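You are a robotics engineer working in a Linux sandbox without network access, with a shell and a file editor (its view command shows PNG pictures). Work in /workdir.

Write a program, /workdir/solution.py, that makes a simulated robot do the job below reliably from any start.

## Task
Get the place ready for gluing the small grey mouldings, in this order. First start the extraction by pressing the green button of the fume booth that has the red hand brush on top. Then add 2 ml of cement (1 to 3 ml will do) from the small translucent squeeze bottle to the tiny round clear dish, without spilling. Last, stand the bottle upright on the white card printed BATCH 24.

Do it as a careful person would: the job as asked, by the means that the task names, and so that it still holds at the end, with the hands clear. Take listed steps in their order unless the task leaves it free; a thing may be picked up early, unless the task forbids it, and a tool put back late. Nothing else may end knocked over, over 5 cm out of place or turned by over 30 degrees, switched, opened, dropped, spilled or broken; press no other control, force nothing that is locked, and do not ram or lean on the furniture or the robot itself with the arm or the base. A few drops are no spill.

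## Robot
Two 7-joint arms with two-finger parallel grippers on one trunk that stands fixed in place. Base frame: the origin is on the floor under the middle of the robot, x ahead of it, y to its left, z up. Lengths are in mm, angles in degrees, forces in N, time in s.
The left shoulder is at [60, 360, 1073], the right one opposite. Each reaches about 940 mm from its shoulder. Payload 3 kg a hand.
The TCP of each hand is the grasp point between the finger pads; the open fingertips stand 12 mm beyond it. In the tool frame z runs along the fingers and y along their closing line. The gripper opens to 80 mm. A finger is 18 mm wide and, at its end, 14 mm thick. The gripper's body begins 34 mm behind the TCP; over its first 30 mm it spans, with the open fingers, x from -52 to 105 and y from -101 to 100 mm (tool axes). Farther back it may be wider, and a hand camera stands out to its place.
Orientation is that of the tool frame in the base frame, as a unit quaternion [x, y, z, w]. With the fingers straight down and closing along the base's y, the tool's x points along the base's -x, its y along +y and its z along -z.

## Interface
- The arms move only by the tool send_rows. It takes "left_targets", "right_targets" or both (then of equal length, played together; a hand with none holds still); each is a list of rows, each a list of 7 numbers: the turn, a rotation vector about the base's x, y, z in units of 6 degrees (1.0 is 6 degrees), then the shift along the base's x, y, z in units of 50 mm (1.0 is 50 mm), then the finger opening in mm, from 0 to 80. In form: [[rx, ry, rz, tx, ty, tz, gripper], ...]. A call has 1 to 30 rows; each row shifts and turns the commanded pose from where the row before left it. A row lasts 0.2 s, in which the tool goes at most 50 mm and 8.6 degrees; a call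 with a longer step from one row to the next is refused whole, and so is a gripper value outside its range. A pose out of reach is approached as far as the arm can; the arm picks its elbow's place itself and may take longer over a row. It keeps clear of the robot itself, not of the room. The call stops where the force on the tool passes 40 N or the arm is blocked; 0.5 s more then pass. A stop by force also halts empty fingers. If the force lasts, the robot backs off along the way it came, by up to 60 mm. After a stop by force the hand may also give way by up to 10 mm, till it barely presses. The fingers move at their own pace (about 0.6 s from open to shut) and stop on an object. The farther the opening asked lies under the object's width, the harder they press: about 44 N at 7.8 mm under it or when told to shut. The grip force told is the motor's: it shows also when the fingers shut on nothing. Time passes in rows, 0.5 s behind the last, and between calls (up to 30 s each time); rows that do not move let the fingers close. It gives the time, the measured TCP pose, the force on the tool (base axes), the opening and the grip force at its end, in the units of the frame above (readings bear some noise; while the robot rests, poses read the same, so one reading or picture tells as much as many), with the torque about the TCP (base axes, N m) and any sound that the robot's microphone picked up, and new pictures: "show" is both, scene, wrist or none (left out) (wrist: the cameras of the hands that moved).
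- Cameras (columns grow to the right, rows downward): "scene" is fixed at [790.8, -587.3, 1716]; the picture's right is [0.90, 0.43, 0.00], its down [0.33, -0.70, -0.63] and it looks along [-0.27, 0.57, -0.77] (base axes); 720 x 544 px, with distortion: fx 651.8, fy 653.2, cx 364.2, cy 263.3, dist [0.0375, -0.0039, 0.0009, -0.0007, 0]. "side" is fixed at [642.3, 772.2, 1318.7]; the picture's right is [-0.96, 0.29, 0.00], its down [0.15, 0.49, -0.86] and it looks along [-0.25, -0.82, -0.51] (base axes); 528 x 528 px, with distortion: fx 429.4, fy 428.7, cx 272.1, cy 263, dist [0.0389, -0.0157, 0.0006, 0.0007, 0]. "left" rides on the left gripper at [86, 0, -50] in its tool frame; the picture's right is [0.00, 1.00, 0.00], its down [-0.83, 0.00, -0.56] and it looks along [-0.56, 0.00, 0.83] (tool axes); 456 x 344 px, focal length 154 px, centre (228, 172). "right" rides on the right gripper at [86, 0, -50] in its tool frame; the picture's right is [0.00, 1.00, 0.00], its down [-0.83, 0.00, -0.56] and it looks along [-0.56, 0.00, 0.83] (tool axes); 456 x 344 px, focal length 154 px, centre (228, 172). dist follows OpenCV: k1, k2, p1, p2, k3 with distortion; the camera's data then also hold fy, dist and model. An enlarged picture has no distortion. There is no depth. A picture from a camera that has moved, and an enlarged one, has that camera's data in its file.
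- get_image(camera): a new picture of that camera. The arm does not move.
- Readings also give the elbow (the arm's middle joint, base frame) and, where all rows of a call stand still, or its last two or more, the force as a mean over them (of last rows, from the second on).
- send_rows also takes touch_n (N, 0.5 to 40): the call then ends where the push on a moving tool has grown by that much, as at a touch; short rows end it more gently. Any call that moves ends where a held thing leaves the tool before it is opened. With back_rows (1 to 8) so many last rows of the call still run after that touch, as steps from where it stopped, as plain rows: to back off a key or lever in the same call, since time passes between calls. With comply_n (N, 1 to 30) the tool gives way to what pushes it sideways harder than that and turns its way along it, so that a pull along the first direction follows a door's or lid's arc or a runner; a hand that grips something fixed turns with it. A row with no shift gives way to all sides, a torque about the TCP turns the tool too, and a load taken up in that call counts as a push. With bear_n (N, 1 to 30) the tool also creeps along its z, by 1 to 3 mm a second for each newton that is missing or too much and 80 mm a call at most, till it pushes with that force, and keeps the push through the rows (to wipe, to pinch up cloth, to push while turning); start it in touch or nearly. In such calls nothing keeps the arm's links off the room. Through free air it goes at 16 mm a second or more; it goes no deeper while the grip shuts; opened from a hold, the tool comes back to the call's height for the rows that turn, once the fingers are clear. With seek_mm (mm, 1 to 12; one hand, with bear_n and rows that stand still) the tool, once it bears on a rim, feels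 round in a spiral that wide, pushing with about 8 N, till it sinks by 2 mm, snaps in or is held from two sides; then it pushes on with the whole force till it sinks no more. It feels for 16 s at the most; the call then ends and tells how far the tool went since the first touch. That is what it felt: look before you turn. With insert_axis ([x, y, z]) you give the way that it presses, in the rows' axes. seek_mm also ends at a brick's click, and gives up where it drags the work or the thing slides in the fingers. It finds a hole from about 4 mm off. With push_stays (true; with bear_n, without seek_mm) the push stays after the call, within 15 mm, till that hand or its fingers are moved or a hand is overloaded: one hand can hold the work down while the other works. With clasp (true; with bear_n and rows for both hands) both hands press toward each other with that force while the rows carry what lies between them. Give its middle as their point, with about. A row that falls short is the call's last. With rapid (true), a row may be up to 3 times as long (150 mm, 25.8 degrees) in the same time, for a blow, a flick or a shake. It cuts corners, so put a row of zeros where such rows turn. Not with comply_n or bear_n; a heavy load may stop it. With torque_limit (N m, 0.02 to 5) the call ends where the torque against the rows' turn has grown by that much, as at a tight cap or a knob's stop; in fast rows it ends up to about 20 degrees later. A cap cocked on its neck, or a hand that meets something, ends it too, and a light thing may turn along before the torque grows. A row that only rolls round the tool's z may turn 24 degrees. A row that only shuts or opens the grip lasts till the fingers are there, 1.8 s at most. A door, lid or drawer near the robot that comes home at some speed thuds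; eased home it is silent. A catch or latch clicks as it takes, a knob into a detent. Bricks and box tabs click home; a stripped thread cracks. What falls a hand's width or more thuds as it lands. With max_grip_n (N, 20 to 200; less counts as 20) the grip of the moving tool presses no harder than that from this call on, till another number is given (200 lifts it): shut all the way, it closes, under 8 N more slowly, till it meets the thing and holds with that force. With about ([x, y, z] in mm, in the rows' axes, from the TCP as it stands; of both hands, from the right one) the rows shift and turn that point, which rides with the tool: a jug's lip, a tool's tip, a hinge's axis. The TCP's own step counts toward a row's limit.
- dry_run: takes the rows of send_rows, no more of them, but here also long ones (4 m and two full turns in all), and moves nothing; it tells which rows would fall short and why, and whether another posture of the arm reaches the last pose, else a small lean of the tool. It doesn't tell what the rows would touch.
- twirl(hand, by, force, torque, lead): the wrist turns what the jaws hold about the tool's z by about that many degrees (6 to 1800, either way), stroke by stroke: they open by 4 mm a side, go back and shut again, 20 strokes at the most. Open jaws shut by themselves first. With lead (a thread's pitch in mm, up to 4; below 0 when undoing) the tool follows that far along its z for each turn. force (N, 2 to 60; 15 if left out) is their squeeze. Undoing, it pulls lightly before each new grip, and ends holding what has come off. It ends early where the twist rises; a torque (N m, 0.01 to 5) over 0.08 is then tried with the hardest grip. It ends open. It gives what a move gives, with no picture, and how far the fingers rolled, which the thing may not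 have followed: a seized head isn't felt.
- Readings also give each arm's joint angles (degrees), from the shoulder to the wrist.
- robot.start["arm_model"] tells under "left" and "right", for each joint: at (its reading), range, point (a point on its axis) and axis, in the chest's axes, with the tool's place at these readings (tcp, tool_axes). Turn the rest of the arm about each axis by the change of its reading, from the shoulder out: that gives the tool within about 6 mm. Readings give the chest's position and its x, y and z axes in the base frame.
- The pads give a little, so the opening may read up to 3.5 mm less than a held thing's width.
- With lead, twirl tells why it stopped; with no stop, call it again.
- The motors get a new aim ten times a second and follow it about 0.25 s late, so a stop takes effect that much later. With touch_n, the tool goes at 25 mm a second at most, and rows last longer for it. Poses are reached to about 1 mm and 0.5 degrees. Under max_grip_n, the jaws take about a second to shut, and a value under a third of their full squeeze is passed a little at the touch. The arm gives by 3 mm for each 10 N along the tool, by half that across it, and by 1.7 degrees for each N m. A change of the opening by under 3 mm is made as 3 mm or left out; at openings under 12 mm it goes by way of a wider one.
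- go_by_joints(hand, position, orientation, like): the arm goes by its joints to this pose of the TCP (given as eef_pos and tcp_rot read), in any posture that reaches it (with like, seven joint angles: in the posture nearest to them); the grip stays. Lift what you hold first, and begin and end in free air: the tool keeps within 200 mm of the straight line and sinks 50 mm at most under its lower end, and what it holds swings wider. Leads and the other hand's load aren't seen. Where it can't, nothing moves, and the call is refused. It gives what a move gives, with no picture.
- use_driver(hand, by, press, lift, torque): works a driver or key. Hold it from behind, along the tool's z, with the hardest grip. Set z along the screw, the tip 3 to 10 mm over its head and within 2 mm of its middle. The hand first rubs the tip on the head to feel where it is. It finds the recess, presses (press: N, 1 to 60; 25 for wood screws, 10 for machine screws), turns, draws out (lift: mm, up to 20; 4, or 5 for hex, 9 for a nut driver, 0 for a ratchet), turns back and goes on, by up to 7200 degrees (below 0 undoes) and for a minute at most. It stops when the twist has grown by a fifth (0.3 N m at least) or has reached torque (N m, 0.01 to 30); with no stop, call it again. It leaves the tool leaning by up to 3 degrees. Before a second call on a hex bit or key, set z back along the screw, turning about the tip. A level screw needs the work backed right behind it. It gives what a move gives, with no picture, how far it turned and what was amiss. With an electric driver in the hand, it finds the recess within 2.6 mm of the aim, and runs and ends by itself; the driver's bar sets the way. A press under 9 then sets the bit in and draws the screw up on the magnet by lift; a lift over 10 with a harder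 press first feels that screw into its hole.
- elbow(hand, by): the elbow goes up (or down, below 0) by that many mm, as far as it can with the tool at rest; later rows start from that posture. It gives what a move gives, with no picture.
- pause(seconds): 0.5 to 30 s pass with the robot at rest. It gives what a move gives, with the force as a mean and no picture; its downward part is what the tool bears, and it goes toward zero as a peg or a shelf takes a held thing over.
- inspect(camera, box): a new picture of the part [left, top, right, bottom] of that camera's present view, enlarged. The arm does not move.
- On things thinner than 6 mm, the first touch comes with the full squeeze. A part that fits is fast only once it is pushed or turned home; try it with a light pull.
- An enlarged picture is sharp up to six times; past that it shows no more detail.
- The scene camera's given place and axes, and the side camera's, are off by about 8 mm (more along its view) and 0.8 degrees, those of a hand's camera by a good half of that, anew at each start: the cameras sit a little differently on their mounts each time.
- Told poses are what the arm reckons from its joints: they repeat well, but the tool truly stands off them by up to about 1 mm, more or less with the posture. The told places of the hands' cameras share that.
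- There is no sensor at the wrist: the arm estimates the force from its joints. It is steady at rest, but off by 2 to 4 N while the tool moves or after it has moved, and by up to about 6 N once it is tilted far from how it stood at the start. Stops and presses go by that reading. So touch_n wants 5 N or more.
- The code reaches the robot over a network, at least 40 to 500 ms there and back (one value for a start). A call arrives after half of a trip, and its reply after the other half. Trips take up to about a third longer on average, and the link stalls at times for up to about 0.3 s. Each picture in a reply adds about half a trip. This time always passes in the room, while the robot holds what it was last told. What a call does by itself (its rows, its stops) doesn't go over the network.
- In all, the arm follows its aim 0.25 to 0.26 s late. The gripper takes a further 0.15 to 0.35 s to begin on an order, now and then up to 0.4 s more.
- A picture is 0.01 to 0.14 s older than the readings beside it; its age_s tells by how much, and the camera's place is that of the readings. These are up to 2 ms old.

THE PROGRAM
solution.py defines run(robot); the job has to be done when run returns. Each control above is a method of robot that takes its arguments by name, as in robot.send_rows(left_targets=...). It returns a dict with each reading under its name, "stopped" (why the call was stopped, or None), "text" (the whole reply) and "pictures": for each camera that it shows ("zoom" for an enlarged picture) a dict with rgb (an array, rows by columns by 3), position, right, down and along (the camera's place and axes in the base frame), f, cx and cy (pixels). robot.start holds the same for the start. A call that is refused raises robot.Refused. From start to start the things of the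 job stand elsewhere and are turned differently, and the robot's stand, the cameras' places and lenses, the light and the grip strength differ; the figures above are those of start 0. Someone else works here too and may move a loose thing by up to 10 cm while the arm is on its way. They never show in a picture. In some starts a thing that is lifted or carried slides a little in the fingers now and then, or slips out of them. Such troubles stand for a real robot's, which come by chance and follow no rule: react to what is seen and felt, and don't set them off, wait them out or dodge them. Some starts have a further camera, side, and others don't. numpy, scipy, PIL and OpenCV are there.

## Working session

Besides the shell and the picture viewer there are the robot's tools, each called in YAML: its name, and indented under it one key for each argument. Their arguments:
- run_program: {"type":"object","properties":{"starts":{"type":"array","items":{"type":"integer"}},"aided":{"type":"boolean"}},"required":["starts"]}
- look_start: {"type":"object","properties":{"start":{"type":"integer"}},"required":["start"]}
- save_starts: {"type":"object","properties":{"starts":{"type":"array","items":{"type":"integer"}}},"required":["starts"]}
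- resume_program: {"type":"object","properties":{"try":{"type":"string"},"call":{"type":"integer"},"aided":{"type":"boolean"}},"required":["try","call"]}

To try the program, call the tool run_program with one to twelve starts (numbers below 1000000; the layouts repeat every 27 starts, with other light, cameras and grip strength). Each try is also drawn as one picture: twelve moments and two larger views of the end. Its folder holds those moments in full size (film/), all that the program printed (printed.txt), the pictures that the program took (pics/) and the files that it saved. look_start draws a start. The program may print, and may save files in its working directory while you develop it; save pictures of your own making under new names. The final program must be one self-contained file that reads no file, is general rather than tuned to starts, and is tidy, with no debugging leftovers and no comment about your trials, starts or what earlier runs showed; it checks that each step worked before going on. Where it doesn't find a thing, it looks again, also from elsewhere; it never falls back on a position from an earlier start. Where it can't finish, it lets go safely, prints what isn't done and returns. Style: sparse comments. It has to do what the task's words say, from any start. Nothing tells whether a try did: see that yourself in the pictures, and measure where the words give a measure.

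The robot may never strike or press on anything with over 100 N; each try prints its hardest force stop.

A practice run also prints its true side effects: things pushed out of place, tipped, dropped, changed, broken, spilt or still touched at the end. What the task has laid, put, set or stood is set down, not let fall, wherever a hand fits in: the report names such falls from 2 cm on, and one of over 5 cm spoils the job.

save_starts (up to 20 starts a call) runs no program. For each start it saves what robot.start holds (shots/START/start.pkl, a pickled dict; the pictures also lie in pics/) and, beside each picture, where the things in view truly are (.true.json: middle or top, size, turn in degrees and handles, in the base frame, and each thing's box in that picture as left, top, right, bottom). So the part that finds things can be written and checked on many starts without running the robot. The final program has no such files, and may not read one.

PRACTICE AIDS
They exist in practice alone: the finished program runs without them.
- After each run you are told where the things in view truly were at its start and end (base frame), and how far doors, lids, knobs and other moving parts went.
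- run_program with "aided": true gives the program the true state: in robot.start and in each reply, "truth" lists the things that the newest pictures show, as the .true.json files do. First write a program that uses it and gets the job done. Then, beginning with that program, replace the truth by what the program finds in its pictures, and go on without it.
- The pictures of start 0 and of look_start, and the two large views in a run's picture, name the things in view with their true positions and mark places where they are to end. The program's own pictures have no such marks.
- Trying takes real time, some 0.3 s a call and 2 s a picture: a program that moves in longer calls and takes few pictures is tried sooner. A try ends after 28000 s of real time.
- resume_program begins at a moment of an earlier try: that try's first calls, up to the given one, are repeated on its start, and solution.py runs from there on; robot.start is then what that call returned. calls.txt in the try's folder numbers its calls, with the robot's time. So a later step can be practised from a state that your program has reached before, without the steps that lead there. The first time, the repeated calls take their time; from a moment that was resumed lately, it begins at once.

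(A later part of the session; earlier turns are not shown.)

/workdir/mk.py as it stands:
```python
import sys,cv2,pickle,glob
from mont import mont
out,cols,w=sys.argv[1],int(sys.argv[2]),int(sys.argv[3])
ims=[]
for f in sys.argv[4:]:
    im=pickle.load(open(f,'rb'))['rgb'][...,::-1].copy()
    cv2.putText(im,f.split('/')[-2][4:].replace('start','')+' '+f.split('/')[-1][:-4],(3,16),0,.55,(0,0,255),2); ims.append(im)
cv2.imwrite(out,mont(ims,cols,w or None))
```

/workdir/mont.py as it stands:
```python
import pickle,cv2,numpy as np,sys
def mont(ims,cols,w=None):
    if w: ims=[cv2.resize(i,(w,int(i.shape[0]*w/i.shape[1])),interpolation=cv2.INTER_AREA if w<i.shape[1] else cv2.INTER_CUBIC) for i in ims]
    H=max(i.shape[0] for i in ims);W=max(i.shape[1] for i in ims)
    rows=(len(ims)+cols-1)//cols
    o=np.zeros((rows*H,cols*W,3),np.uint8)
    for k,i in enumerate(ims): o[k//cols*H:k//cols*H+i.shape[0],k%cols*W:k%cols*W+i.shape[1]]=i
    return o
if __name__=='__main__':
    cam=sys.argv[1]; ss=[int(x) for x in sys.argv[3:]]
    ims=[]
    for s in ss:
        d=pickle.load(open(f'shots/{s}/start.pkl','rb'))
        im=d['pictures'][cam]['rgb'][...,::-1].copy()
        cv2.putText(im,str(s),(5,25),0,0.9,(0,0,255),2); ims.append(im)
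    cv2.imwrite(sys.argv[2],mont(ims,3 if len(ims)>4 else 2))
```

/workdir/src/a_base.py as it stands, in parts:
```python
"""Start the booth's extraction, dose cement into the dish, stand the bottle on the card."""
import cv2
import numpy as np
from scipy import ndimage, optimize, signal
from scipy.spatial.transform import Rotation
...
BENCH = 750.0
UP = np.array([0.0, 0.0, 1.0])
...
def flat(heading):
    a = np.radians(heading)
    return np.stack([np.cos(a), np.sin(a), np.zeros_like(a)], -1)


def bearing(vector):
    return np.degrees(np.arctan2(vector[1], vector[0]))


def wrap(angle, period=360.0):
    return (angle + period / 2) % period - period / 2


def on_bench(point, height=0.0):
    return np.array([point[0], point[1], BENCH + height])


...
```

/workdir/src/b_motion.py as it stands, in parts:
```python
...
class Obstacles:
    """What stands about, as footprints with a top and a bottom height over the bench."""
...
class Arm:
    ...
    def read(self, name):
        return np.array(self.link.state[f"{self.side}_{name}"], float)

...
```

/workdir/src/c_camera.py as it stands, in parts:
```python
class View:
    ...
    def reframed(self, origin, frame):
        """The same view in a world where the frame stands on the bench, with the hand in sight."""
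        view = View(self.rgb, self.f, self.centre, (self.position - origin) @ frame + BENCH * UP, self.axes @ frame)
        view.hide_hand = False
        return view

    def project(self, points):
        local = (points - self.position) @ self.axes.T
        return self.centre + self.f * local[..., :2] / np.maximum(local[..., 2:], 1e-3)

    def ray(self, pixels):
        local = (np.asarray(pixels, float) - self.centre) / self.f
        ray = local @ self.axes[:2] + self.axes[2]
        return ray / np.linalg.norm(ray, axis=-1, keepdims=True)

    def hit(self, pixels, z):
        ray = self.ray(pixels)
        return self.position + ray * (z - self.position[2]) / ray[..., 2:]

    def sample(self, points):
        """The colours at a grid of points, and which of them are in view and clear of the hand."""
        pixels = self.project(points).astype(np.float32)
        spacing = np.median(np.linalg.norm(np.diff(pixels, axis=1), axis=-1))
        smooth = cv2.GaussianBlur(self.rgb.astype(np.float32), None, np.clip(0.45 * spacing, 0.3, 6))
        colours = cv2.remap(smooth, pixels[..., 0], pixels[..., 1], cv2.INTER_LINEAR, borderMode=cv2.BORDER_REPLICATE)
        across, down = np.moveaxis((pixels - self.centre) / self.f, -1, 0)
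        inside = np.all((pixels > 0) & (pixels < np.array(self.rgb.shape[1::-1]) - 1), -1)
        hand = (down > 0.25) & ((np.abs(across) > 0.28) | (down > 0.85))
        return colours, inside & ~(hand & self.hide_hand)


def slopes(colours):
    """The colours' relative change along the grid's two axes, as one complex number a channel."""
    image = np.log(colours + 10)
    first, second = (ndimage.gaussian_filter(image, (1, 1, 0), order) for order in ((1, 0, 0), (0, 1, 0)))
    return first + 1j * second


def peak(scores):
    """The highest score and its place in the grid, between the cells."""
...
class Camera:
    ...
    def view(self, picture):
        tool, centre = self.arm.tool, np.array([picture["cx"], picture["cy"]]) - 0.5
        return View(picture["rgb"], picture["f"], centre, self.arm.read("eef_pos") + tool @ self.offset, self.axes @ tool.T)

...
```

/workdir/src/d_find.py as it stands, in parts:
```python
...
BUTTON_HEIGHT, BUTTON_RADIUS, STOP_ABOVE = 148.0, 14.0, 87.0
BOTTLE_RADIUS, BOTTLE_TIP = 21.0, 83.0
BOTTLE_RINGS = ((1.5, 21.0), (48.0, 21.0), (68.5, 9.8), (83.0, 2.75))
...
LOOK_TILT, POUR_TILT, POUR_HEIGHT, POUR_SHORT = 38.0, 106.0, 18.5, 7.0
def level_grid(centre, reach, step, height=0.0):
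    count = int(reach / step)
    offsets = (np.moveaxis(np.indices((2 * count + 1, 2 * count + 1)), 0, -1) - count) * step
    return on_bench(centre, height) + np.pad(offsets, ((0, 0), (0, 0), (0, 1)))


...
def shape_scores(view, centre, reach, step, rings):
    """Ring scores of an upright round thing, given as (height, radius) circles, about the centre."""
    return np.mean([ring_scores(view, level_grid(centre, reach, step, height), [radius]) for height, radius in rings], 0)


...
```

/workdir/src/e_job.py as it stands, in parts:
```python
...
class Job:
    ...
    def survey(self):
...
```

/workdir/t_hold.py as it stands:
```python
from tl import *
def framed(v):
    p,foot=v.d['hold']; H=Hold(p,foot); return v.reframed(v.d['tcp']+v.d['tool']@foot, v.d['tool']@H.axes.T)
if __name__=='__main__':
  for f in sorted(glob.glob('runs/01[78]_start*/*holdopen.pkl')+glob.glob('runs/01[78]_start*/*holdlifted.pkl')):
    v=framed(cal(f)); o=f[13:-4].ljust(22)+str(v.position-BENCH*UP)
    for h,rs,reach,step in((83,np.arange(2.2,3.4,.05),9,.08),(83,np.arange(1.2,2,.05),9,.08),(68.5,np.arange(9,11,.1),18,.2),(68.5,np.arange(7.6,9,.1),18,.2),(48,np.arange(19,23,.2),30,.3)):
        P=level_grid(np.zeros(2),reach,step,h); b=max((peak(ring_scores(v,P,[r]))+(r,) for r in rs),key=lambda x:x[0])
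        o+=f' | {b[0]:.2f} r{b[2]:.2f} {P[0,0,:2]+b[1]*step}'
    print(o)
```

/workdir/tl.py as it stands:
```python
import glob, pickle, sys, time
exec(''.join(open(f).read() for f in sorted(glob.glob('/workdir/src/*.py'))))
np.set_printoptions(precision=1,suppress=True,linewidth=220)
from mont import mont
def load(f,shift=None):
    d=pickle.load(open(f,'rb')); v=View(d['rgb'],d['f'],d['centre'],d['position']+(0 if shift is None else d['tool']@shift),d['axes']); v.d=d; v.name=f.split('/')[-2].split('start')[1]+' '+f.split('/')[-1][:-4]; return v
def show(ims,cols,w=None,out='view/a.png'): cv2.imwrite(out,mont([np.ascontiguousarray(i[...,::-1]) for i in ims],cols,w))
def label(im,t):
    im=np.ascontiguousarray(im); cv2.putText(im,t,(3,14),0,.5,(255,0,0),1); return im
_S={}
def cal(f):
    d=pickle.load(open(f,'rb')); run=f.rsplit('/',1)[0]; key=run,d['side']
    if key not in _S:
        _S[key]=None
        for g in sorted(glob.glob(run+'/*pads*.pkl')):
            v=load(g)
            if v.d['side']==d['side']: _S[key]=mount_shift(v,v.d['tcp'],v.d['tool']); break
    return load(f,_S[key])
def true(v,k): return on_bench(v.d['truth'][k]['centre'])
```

View /workdir/view/a.png

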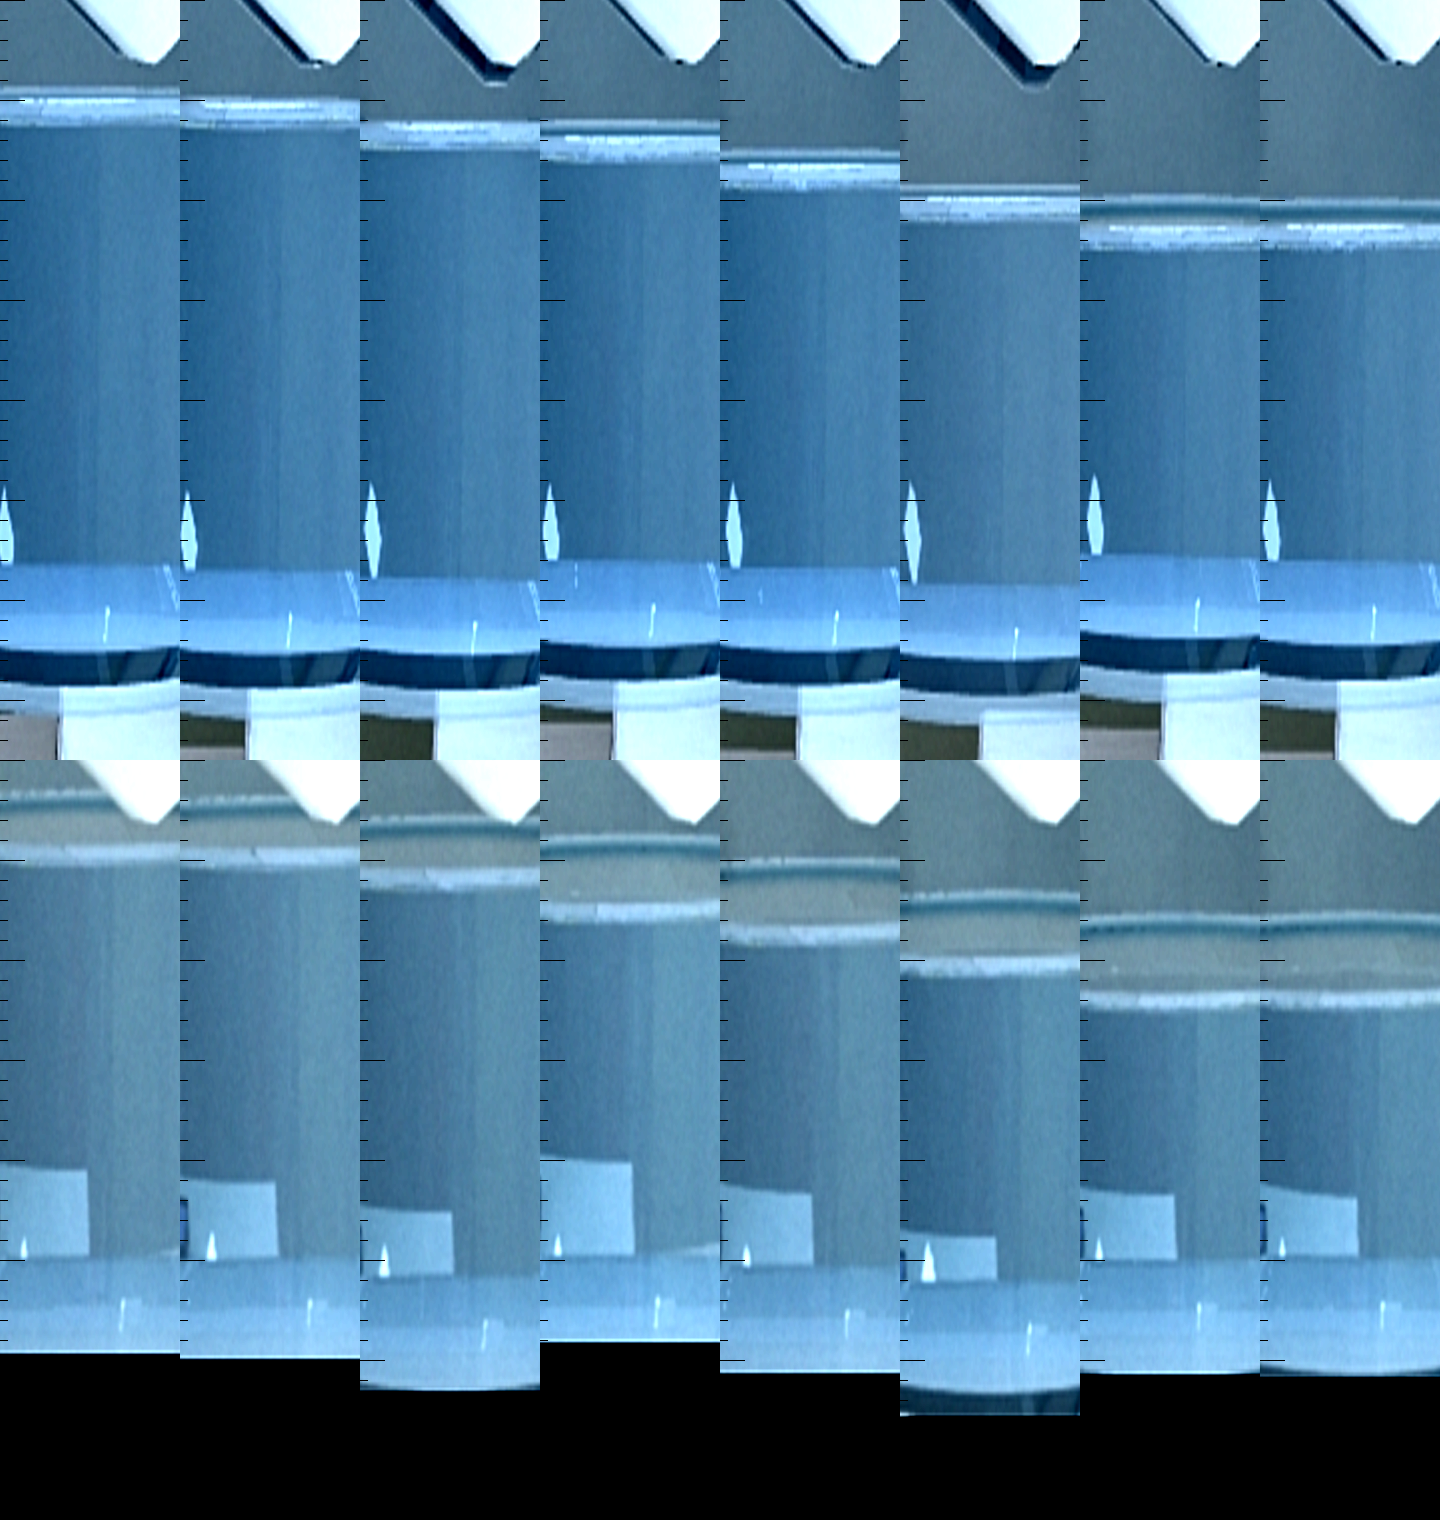

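```bash
cd /workdir
cat >> src/d_find.py <<'EOF'


def best_place(view, centre, reach, step, rings):
    score, cell = peak(shape_scores(view, centre, reach, step, rings))
    return score, level_grid(centre, reach, step)[0, 0] + [*(cell * step), 0]


def find_held(view):
    """The nozzle's tip and the shoulder's middle of a bottle seen from its tip; None if there is none."""
    def nozzle(height, centre, reach, step):
        score, place = best_place(view, centre, reach, step, [(height, radius) for radius in NOZZLE_RINGS])
        return score, place + height * UP

    _, tip = max((nozzle(height, np.zeros(2), 20, 0.2) for height in np.arange(-15.0, 10, 4) + BOTTLE_TIP), key=lambda f: f[0])
    score, tip = max((nozzle(height, tip, 6, 0.08) for height in np.arange(-3.5, 4, 0.5) + tip[2] - BENCH), key=lambda f: f[0])
    height = tip[2] - BENCH - BOTTLE_TIP + BOTTLE_SHOULDER
    roundness, shoulder = best_place(view, tip, 38, 0.3, [(height, BOTTLE_BORE)])
    DEBUG[:]=score,roundness
    return (tip, shoulder + height * UP) if score > 0.35 and roundness > 0.25 else None
DEBUG=[]
EOF
sed -i 's/^BOTTLE_RADIUS, BOTTLE_TIP = 21.0, 83.0/BOTTLE_RADIUS, BOTTLE_BORE, BOTTLE_SHOULDER, BOTTLE_TIP = 21.0, 20.1, 48.0, 83.0\nNOZZLE_RINGS = (1.6, 2.6)/' src/d_find.py
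cat > t_hold2.py <<'EOF'
from tl import *
from t_hold import framed
for r in sorted(glob.glob('runs/01[78]_start*')):
  o=r[-2:]
  for f in sorted(glob.glob(r+'/*hold*.pkl')):
    v=framed(cal(f)); t0=time.time(); tip,sh=find_held(v); d=tip-sh
    o+=f' | {DEBUG[0]:.2f} {DEBUG[1]:.2f} {tip-UP*(BENCH+83)} {np.degrees(d[:2]/d[2])}'.ljust(46)
  print(o,round(time.time()-t0,2))
EOF
python t_hold2.py; grep -h "^half\|^set \[" runs/018*/printed.txt
```

```text
t0 | 0.72 0.80 [-0.4 -0.4  0. ] [ 0.3 -0.3]      | 0.74 0.83 [-0.6 -0.5  0.5] [ 0.3 -0.4]      | 0.84 0.78 [-0.6 -0.6  0.5] [ 0.2 -0.6]      | 0.85 0.78 [-0.4 -0.6  0.5] [ 0.2 -0.5]      0.58
28 | 0.80 0.75 [-0.6  0.2  0. ] [-0.  -0.8]      | 0.80 0.77 [-0.4 -0.5  0. ] [-0.1 -0.4]      | 0.59 0.79 [ 0.6 -0.4 -0.5] [ 0.4 -0.2]      | 0.91 0.70 [ 0.7 -0.5  0. ] [ 0.3 -0.4]      0.6
34 | 0.75 0.54 [-0.2 -0.8 -1. ] [0.9 0.3]        | 0.73 0.60 [-0.2 -0.3 -1. ] [ 0.8 -0.4]      | 0.70 0.61 [-0.2 -0.3 -1. ] [ 1.  -0.3]      | 0.63 0.67 [-0.  -0.2 -1.5] [ 1.1 -0.2]      0.52
35 | 0.71 0.66 [ 0.5  1.2 -0.5] [0.2 0.4]        | 0.71 0.72 [ 0.5  0.6 -0.5] [0.2 0.9]        | 0.82 0.85 [ 0.5  0.7 -0.5] [0.4 0.7]        | 0.76 0.75 [ 0.6  0.7 -0.5] [0.1 0.5]        0.58
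38 | 0.92 0.74 [-0.9 -0.1  0. ] [-0.4 -0.2]      | 0.93 0.68 [-0.5  0.1  0. ] [0.2 0.4]        | 0.62 0.78 [ 2.7 -0.4 -0.5] [ 2. -0.]        | 0.93 0.83 [ 0.6 -0.4 -1. ] [-3.3 -0.3]      0.61
41 | 0.87 0.68 [-0.2  0.1  0.5] [-0.2 -0.3]      | 0.84 0.68 [-0.2 -0.3  0. ] [-0.2 -0.3]      | 0.72 0.68 [ 0.1 -0.2 -1.5] [-0. -0.]        | 0.75 0.74 [ 0.1 -0.2  0. ] [-0.3 -0.1]      0.58
43 | 0.89 0.68 [0.1 0.2 1. ] [-0.4 -0.3]         | 0.88 0.73 [0.3 0.1 1. ] [-0.4  0.2]         | 0.62 0.70 [0.5 0.1 0.5] [-0.2  0.2]         | 0.84 0.60 [0.4 0.  1. ] [-0.2  0.3]         0.57
half [ 0.  -0.6 41.2] 38 40.7 18.3
set [ 0.7 -0.2 40.7] 0 40.7 18.6
half [-0.4  0.8 41. ] 38 40.6 17.3
set [-0.8  0.8 41. ] 1 40.6 21.0
half [ 0.5 -0.5 41.5] 38 41.4 18.3
set [ 0.1  0.1 41.8] 0 41.4 20.3
half [ 2.6 -0.3 41.9] 40 40.6 18.1
set [ 2.8 -0.1 40.5] 3 40.6 20.8
half [-0.3 -0.3 41.1] 38 41.4 18.4
set [-0.5 -0.6 41.7] 0 41.2 18.9
half [ 0.4  0.  41.7] 38 40.6 17.2
set [-0.1  0.4 41.4] 1 40.6 21.3
```

```bash
cd /workdir && cat > t_lev6.py <<'EOF'
from tl import *
from t_hold import framed
def own(v):
    tip,sh=find_held(v); z=(tip-sh)/np.linalg.norm(tip-sh); y=np.cross(z,[1,0,0]); y/=np.linalg.norm(y)
    return v.reframed(tip-83*z,np.c_[np.cross(y,z),y,z])
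if __name__=='__main__':
  ims=[]
  for r in sorted(glob.glob('runs/018_start*')):
    for tag in('lifted','set'):
        v=own(framed(cal(glob.glob(r+f'/*hold{tag}.pkl')[0]))); A=np.arange(0,360,.9); H=np.arange(62,-2,-.16)
        P=on_bench([0,0])+20.1*flat(A)[None]+H[:,None,None]*UP
        col=v.sample(P)[0]; lo,hi=np.percentile(col,[3,75]); im=np.clip((col-lo)/(hi-lo)*200+25,0,255).astype(np.uint8)
        for h in range(0,61,10): im[int((62-h)/.16),:12]=255,0,0
        ims.append(label(im,r[-2:]+tag))
  show(ims,4)
EOF
python t_lev6.py
```

```text
(no output)
```

View /workdir/view/a.png

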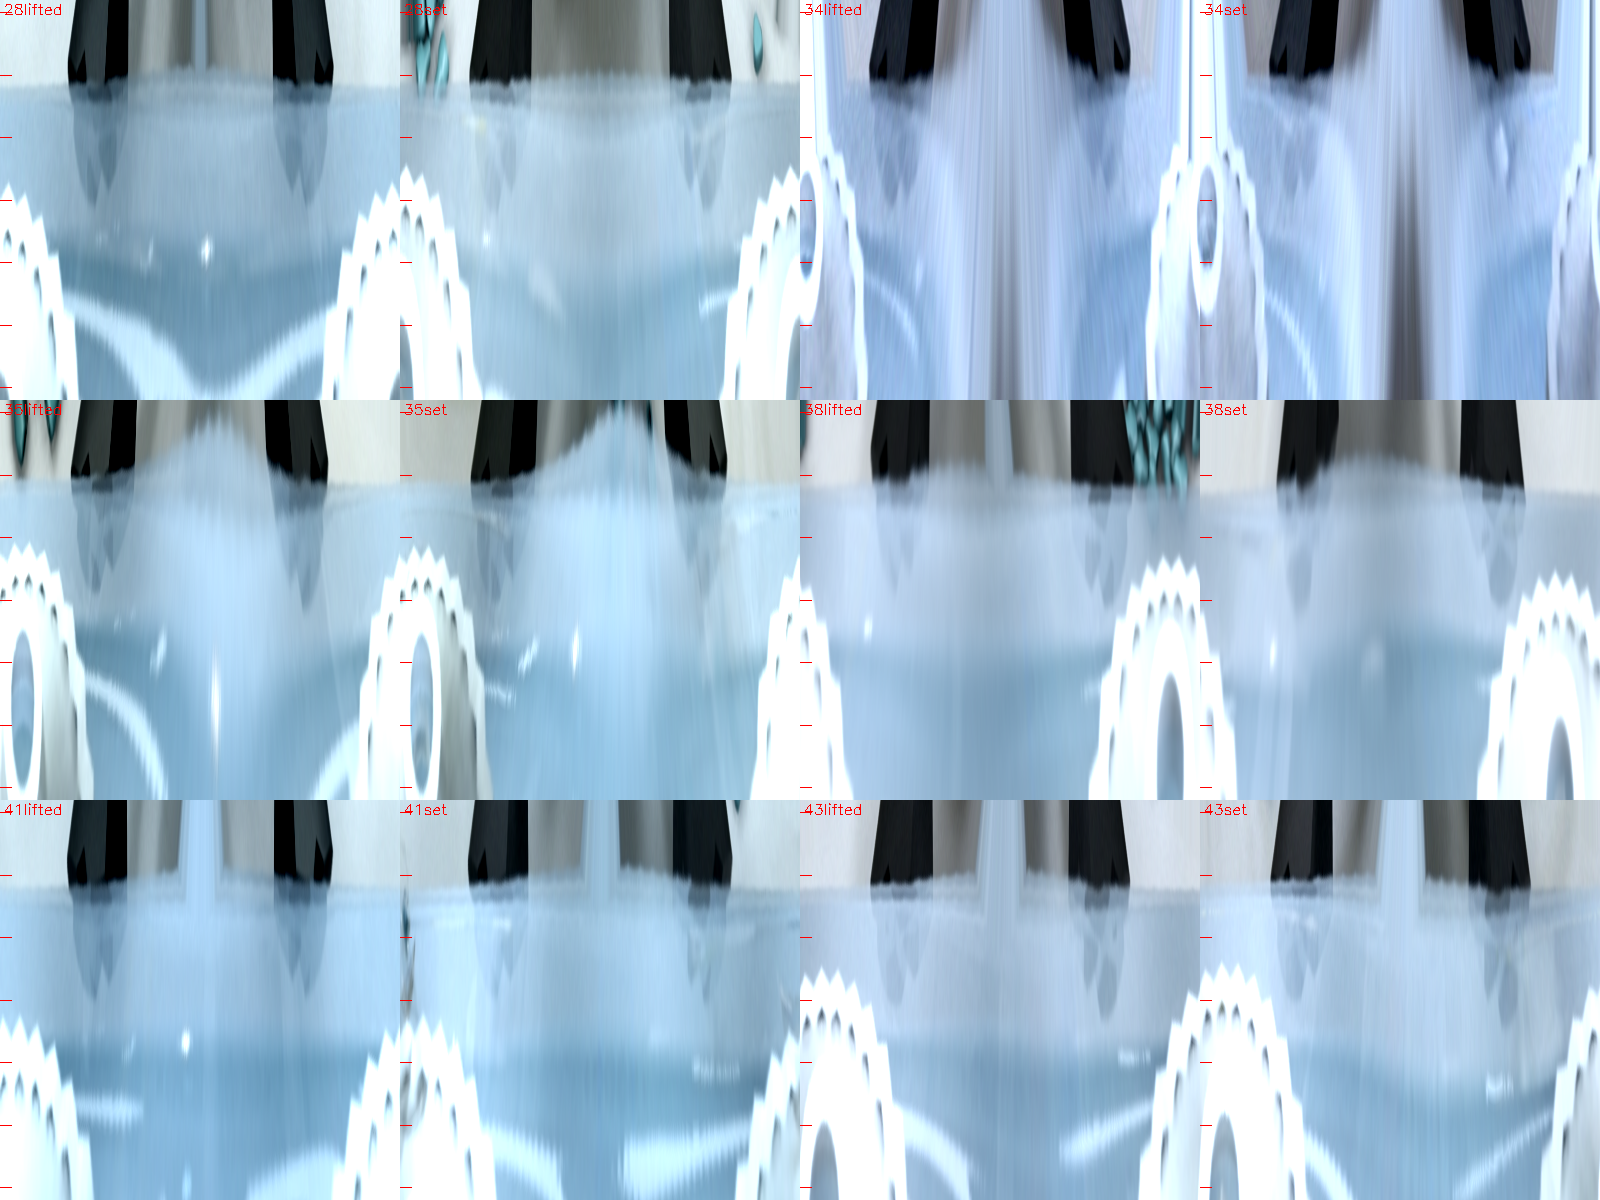

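```bash
cd /workdir
python mk.py view/a.png 3 456 runs/018_start*/*_card.pkl
```

```text
(no output)
```

View /workdir/view/a.png

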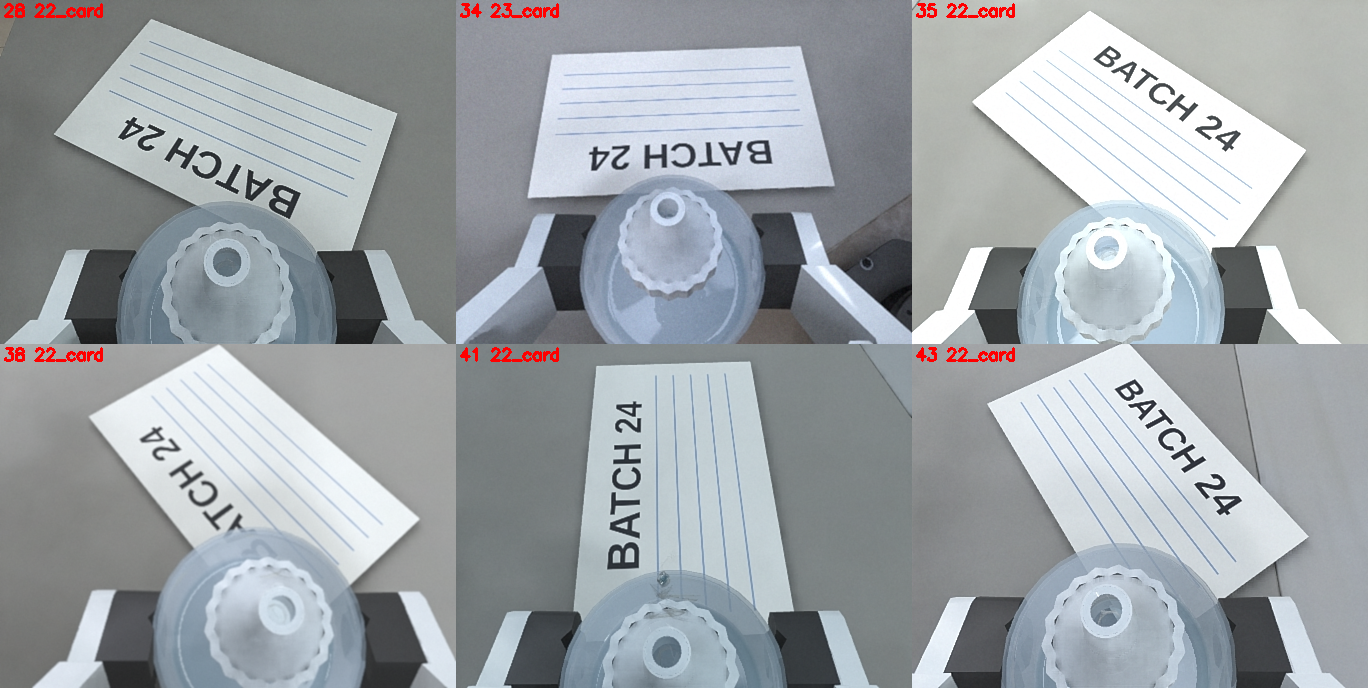

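```bash
cd /workdir && cat > src/d_find.py <<'EOF'


# The booth, measured from its green button's face: ahead into the booth, to the left, over the bench.
BOOTH_FRONT, BOOTH_TOP, BOOTH_LINTEL = 8.0, 315.0, 240.0
BOOTH_SPAN, BOOTH_MOUTH = (-52.0, 665.0), (62.0, 636.0)
BUTTON_HEIGHT, BUTTON_RADIUS, BUTTON_DEPTH, STOP_ABOVE = 148.0, 14.0, 7.0, 87.0

# Round things as (height, radius) circles.
BOTTLE_RADIUS, BOTTLE_BORE, BOTTLE_SHOULDER, BOTTLE_TIP = 21.0, 20.1, 48.0, 83.0
BOTTLE_RINGS = ((1.5, BOTTLE_RADIUS), (BOTTLE_SHOULDER, BOTTLE_RADIUS), (68.5, 9.8), (BOTTLE_TIP, 2.75))
NOZZLE_RADII = (1.6, 2.6)
DISH_RINGS = ((7.0, 17.0), (4.0, 15.2))
CARD_SIZE, CARD_TOP = np.array([127.0, 76.0]), 2.0


def tints(colours):
    """Masks of the strongly red, green, blue and yellow parts."""
    hue, strength, value = np.moveaxis(cv2.cvtColor(colours.astype(np.float32), cv2.COLOR_RGB2HSV), -1, 0)
    ranges = {"red": (0, 20, 0.5), "green": (150, 26, 0.45), "blue": (218, 20, 0.55), "yellow": (54, 14, 0.55)}
    return {name: (np.abs(wrap(hue - middle)) < width) & (strength > least) & (value > 30)
            for name, (middle, width, least) in ranges.items()}


def blobs(mask):
    _, _, stats, centres = cv2.connectedComponentsWithStats(mask.astype(np.uint8))
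    return list(zip(centres[1:], stats[1:, cv2.CC_STAT_AREA]))


def hulls(mask, least):
    """The convex hulls of the mask's parts that have at least so many cells."""
    filled = np.zeros(mask.shape, np.uint8)
    for outline in cv2.findContours(mask.astype(np.uint8), cv2.RETR_EXTERNAL, cv2.CHAIN_APPROX_NONE)[0]:
        if cv2.contourArea(outline) >= least:
            cv2.fillConvexPoly(filled, cv2.convexHull(outline), 1)
    return filled > 0


def find_buttons(view):
    """The green buttons that have a red one above them."""
    masks, found = tints(view.rgb), []
    for pixel, area in blobs(masks["green"]):
        point = view.hit(pixel, BENCH + BUTTON_HEIGHT)
        depth = (point - view.position) @ view.axes[2]
        if depth < 50 or not 0.3 < area * (depth / view.f / BUTTON_RADIUS) ** 2 / np.pi < 2.5:
            continue
        above = view.project(point + STOP_ABOVE * UP)
        if any(np.linalg.norm(red - above) < 25 * view.f / depth and 0.4 < size / area < 8
               for red, size in blobs(masks["red"])):
            found.append(point)
    return found


def room_heading(view, near):
    """Of the four ways in which the furniture's level edges run, the one nearest a heading."""
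    grey = cv2.cvtColor(view.rgb, cv2.COLOR_RGB2GRAY)
    ends = view.ray(cv2.createLineSegmentDetector().detect(grey)[0].reshape(-1, 2, 2))
    normals = np.cross(ends[:, 0], ends[:, 1])
    headings = near + np.arange(-45, 45, 0.1)
    off = wrap(headings[:, None] - bearing(normals.T), 90)
    return headings[np.argmax(np.exp(-0.5 * off ** 2) @ (normals[:, :2] ** 2).sum(1))]


def level_grid(centre, reach, step, height=0.0):
    count = int(reach / step)
    offsets = (np.moveaxis(np.indices((2 * count + 1, 2 * count + 1)), 0, -1) - count) * step
    return on_bench(centre, height) + np.pad(offsets, ((0, 0), (0, 0), (0, 1)))


def ring_scores(view, points, radius):
    """For each point of a level grid, how well edges follow a circle round it (1 at best)."""
    step = np.linalg.norm(points[0, 1] - points[0, 0])
    colours, seen = view.sample(points)
    edges = (slopes(colours) ** 2).sum(-1)
    size = np.abs(edges) + 1e-12
    weight = seen * size / (size + 6 * np.percentile(size[seen] if seen.any() else size, 30))
    span = int(radius / step) + 4
    x, y = np.indices((2 * span + 1, 2 * span + 1)) - span
    band = np.exp(-0.5 * ((np.hypot(x, y) - radius / step) / 0.8) ** 2)
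    radial = np.exp(-2j * np.arctan2(y, x))
    return sum(signal.fftconvolve(weight * (edges / size) ** n, band / band.sum() * radial ** n, "same").real
               for n in (1, 2, 3)) / 3


def round_scores(rings, view, centre, reach, step):
    return np.mean([ring_scores(view, level_grid(centre, reach, step, height), radius) for height, radius in rings], 0)


def outline_scores(edges, corners, step):
    """For each cell, how well edges face into an outline round it: (best score, its turn)."""
    span = int(np.linalg.norm(corners, axis=1).max() / step) + 5
    best, turns = np.full(edges.shape, -1.0), np.zeros(edges.shape)
    for turn in np.arange(0.0, 180.0, 2.5):
        turned = corners @ np.array([flat(turn), flat(turn + 90)])[:, :2]
        shape = cv2.fillPoly(np.zeros((2 * span + 1,) * 2, np.uint8), [np.int32(16 * (turned / step + span))], 255, cv2.LINE_AA, 4)
        outline = slopes(shape.T[..., None] + 1e3)[..., 0]
        scores = signal.correlate(edges, outline / np.abs(outline).sum(), "same", "fft").real
        turns[scores > best] = turn
        best = np.maximum(best, scores)
    return best, turns


def card_scores(view, centre, reach, step):
    """How well a bright rectangle of the card's size, with dark print on it, lies round each point."""
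    colours, seen = view.sample(level_grid(centre, reach, step, CARD_TOP))
    edges = slopes(colours).mean(-1)
    corners = CARD_SIZE / 2 * np.array([(1, 1), (-1, 1), (-1, -1), (1, -1)])
    scores, _ = outline_scores(seen * edges / (np.abs(edges) + 0.02), corners, step)
    grey = colours.mean(-1)
    ink = grey < 0.75 * ndimage.grey_closing(grey, int(9 / step) + 1)
    return scores * (ndimage.uniform_filter(1.0 * ink, int(CARD_SIZE[1] / step)) > 0.005)


def best_place(scorer, view, centre, reach, step):
    score, cell = peak(scorer(view, centre, reach, step))
    return score, level_grid(centre, reach, step)[0, 0] + [*(cell * step), 0]


def find_held(view):
    """The nozzle's tip and the shoulder's middle of a bottle seen from its tip; None if there is none."""
    def circles(height, radii, centre, reach, step):
        score, place = best_place(partial(round_scores, [(height, r) for r in radii]), view, centre, reach, step)
        return score, place + height * UP

    def nozzle(near, rises, reach, step):
        return max((circles(near[2] - BENCH + rise, NOZZLE_RADII, near, reach, step) for rise in rises), key=lambda f: f[0])

    _, tip = nozzle(on_bench([0, 0], BOTTLE_TIP), np.arange(-15, 10, 4), 20, 0.2)
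    score, tip = nozzle(tip, np.arange(-3.5, 4, 0.5), 6, 0.08)
    roundness, shoulder = circles(tip[2] - BENCH - BOTTLE_TIP + BOTTLE_SHOULDER, [BOTTLE_BORE], tip, 38, 0.3)
    return (tip, shoulder) if score > 0.35 and roundness > 0.25 else None


def clutter(view, points):
    """Where small dark things lie on the bench, among a level grid of points."""
    colours, seen = view.sample(points)
    red = colours[..., 0].astype(np.uint8)
    dark = np.minimum(red, colours[..., 1]) < 0.72 * cv2.medianBlur(red, 61)
    return ndimage.binary_opening(dark & seen, np.ones((2, 2)))


# How to score a thing; its radius and height; the grid's step from afar and from near; the least score.
Kind = namedtuple("Kind", "scorer radius top coarse fine least")
KINDS = {"bottle": Kind(partial(round_scores, BOTTLE_RINGS), BOTTLE_RADIUS, BOTTLE_TIP, 1.0, 0.4, 0.25),
         "dish": Kind(partial(round_scores, DISH_RINGS), 17.0, 7.0, 1.0, 0.3, 0.2),
         "card": Kind(card_scores, 74.0, CARD_TOP, 2.0, 1.0, 0.4)}
EOF
python - <<'EOF'
s=open('/workdir/src/a_base.py').read()
s=s.replace('import cv2\n','from collections import namedtuple\nfrom functools import partial\n\nimport cv2\n').replace('ndimage, optimize, signal','ndimage, signal')
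open('/workdir/src/a_base.py','w').write(s)
s=open('/workdir/src/c_camera.py').read()
old=s[s.index("        spacing = np.median"):s.index("        hand = (down")]
new='''        inside = np.all((pixels > 0) & (pixels < np.array(self.rgb.shape[1::-1]) - 1), -1)
        spacings = np.linalg.norm(np.diff(pixels, axis=1), axis=-1)[inside[:, 1:]]
        blur = np.clip(0.45 * np.median(spacings), 0.3, 6) if spacings.size else 1.0
        smooth = cv2.GaussianBlur(self.rgb.astype(np.float32), None, blur)
        colours = cv2.remap(smooth, pixels[..., 0], pixels[..., 1], cv2.INTER_LINEAR, borderMode=cv2.BORDER_REPLICATE)
        across, down = np.moveaxis((pixels - self.centre) / self.f, -1, 0)
'''
s=s.replace(old,new)
open('/workdir/src/c_camera.py','w').write(s)
EOF
cat > t_card.py <<'EOF'
from tl import *
def ev(v,k,c,reach,step,excl):
    t0=time.time(); S=KINDS[k].scorer(v,c,reach,step); P=level_grid(c,reach,step); t=true(v,k); d=np.linalg.norm(P-t,axis=-1)
    sc,cell=peak(np.where(d<excl,S,-1)); e=P[0,0,:2]+cell*step-t[:2]
    return f'{sc:.2f}/{np.where(d>excl*1.5,S,-1).max():.2f} {e} {time.time()-t0:.1f}s'.ljust(31)
if __name__=='__main__':
 ims=[]
 for r in sorted(glob.glob('runs/01[78]_start*')):
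    o=r[9:].ljust(8); ob=Obstacles(); L=np.zeros((*ob.SHAPE,3),np.uint8)
    for f in sorted(glob.glob(r+'/*survey.pkl')):
        v=cal(f); g=v.d['truth']['green start button of the left']; u=np.array(g['axis']); c=np.array(g['handles'][0])-300*u+450*np.cross(UP,u)
        o+=ev(v,'card',c,400,2,15)
        G=lambda h:np.dstack([ob.cells,np.full(ob.SHAPE,BENCH+h)])
        col,seen=v.sample(G(6)); L[seen&~L.any(2)]=col[seen&~L.any(2)]; L[clutter(v,G(6))]=255,0,0
        for n,h,cc in(('blue',85,(0,0,255)),('yellow',28,(255,255,0))):
            col,seen=v.sample(G(h)); L[hulls(tints(col)[n]&seen,60)]=cc
    ii,jj=np.where(L.any(2)); ims.append(L[ii.min():ii.max(),jj.min():jj.max()][::-1,::-1])
    for f in glob.glob(r+'/*_card.pkl')+sorted(glob.glob(r+'/*_bottle.pkl'))[1:]:
        v=cal(f); o+=ev(v,'card',true(v,'card'),120,1,10)
    v=cal(glob.glob(r+'/*_top.pkl')[0]); A,B=np.meshgrid(np.arange(30,600,2.),np.arange(-50,660,2.)); P=on_bench(g['handles'][0],340)+A[...,None]*u+B[...,None]*np.cross(UP,u)
    v.hide_hand=False; col,seen=v.sample(P); m=tints(col)['red']&seen; o+=f' brush {m.sum()*4} {A[m].mean():.0f} {B[m].mean():.0f}'
    print(o)
 show(ims[:4],2,750)
EOF
python t_card.py
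```

```text
start0  0.71/0.43 [-2.2 -2.9] 0.7s     0.12/0.47 [ 1.5 -6.8] 0.5s     0.70/0.39 [-0.8 -0.1] 0.3s     0.45/0.25 [-1.1 -1.1] 0.4s      brush 16700 556 322
start28 0.68/0.41 [-3.1 -1.3] 0.6s     0.36/0.41 [-4.3  0.9] 0.6s     0.62/0.37 [0.1 0.4] 0.3s       0.46/0.24 [-0.3  0.5] 0.4s      brush 7416 579 330
start34 0.63/0.43 [-0.8 -0.2] 0.6s     0.29/0.48 [-1.7  1.6] 0.6s     0.63/0.35 [-0.8  0.7] 0.4s     0.39/0.25 [-0.7  1.9] 0.4s      brush 21684 539 242
start35 0.63/0.43 [0.3 0.4] 0.6s       0.29/0.45 [-3.2 -2.1] 0.7s     0.55/0.31 [ 0.1 -0.7] 0.4s     0.37/0.28 [-1.1  0.7] 0.4s      brush 11004 570 323
start38 0.71/0.43 [-2.3  2.2] 0.7s     0.47/0.41 [-3.4  3.5] 0.7s     0.62/0.37 [-0.4  0.9] 0.4s     0.37/0.30 [0.4 0.3] 0.4s        brush 19772 553 333
start41 0.70/0.41 [-1.7 -0.5] 0.7s     0.49/0.43 [-2.1 -0.1] 0.7s     0.62/0.44 [-0.1  0.2] 0.4s     0.38/0.33 [-0.1 -0.1] 0.4s      brush 16152 559 327
start43 0.69/0.40 [-1.9 -1.6] 0.7s     0.68/0.41 [-2.3 -0.1] 0.7s     0.61/0.39 [-0.2  1.4] 0.4s     0.42/0.32 [-0.4  0.8] 0.4s      brush 10648 571 314
```

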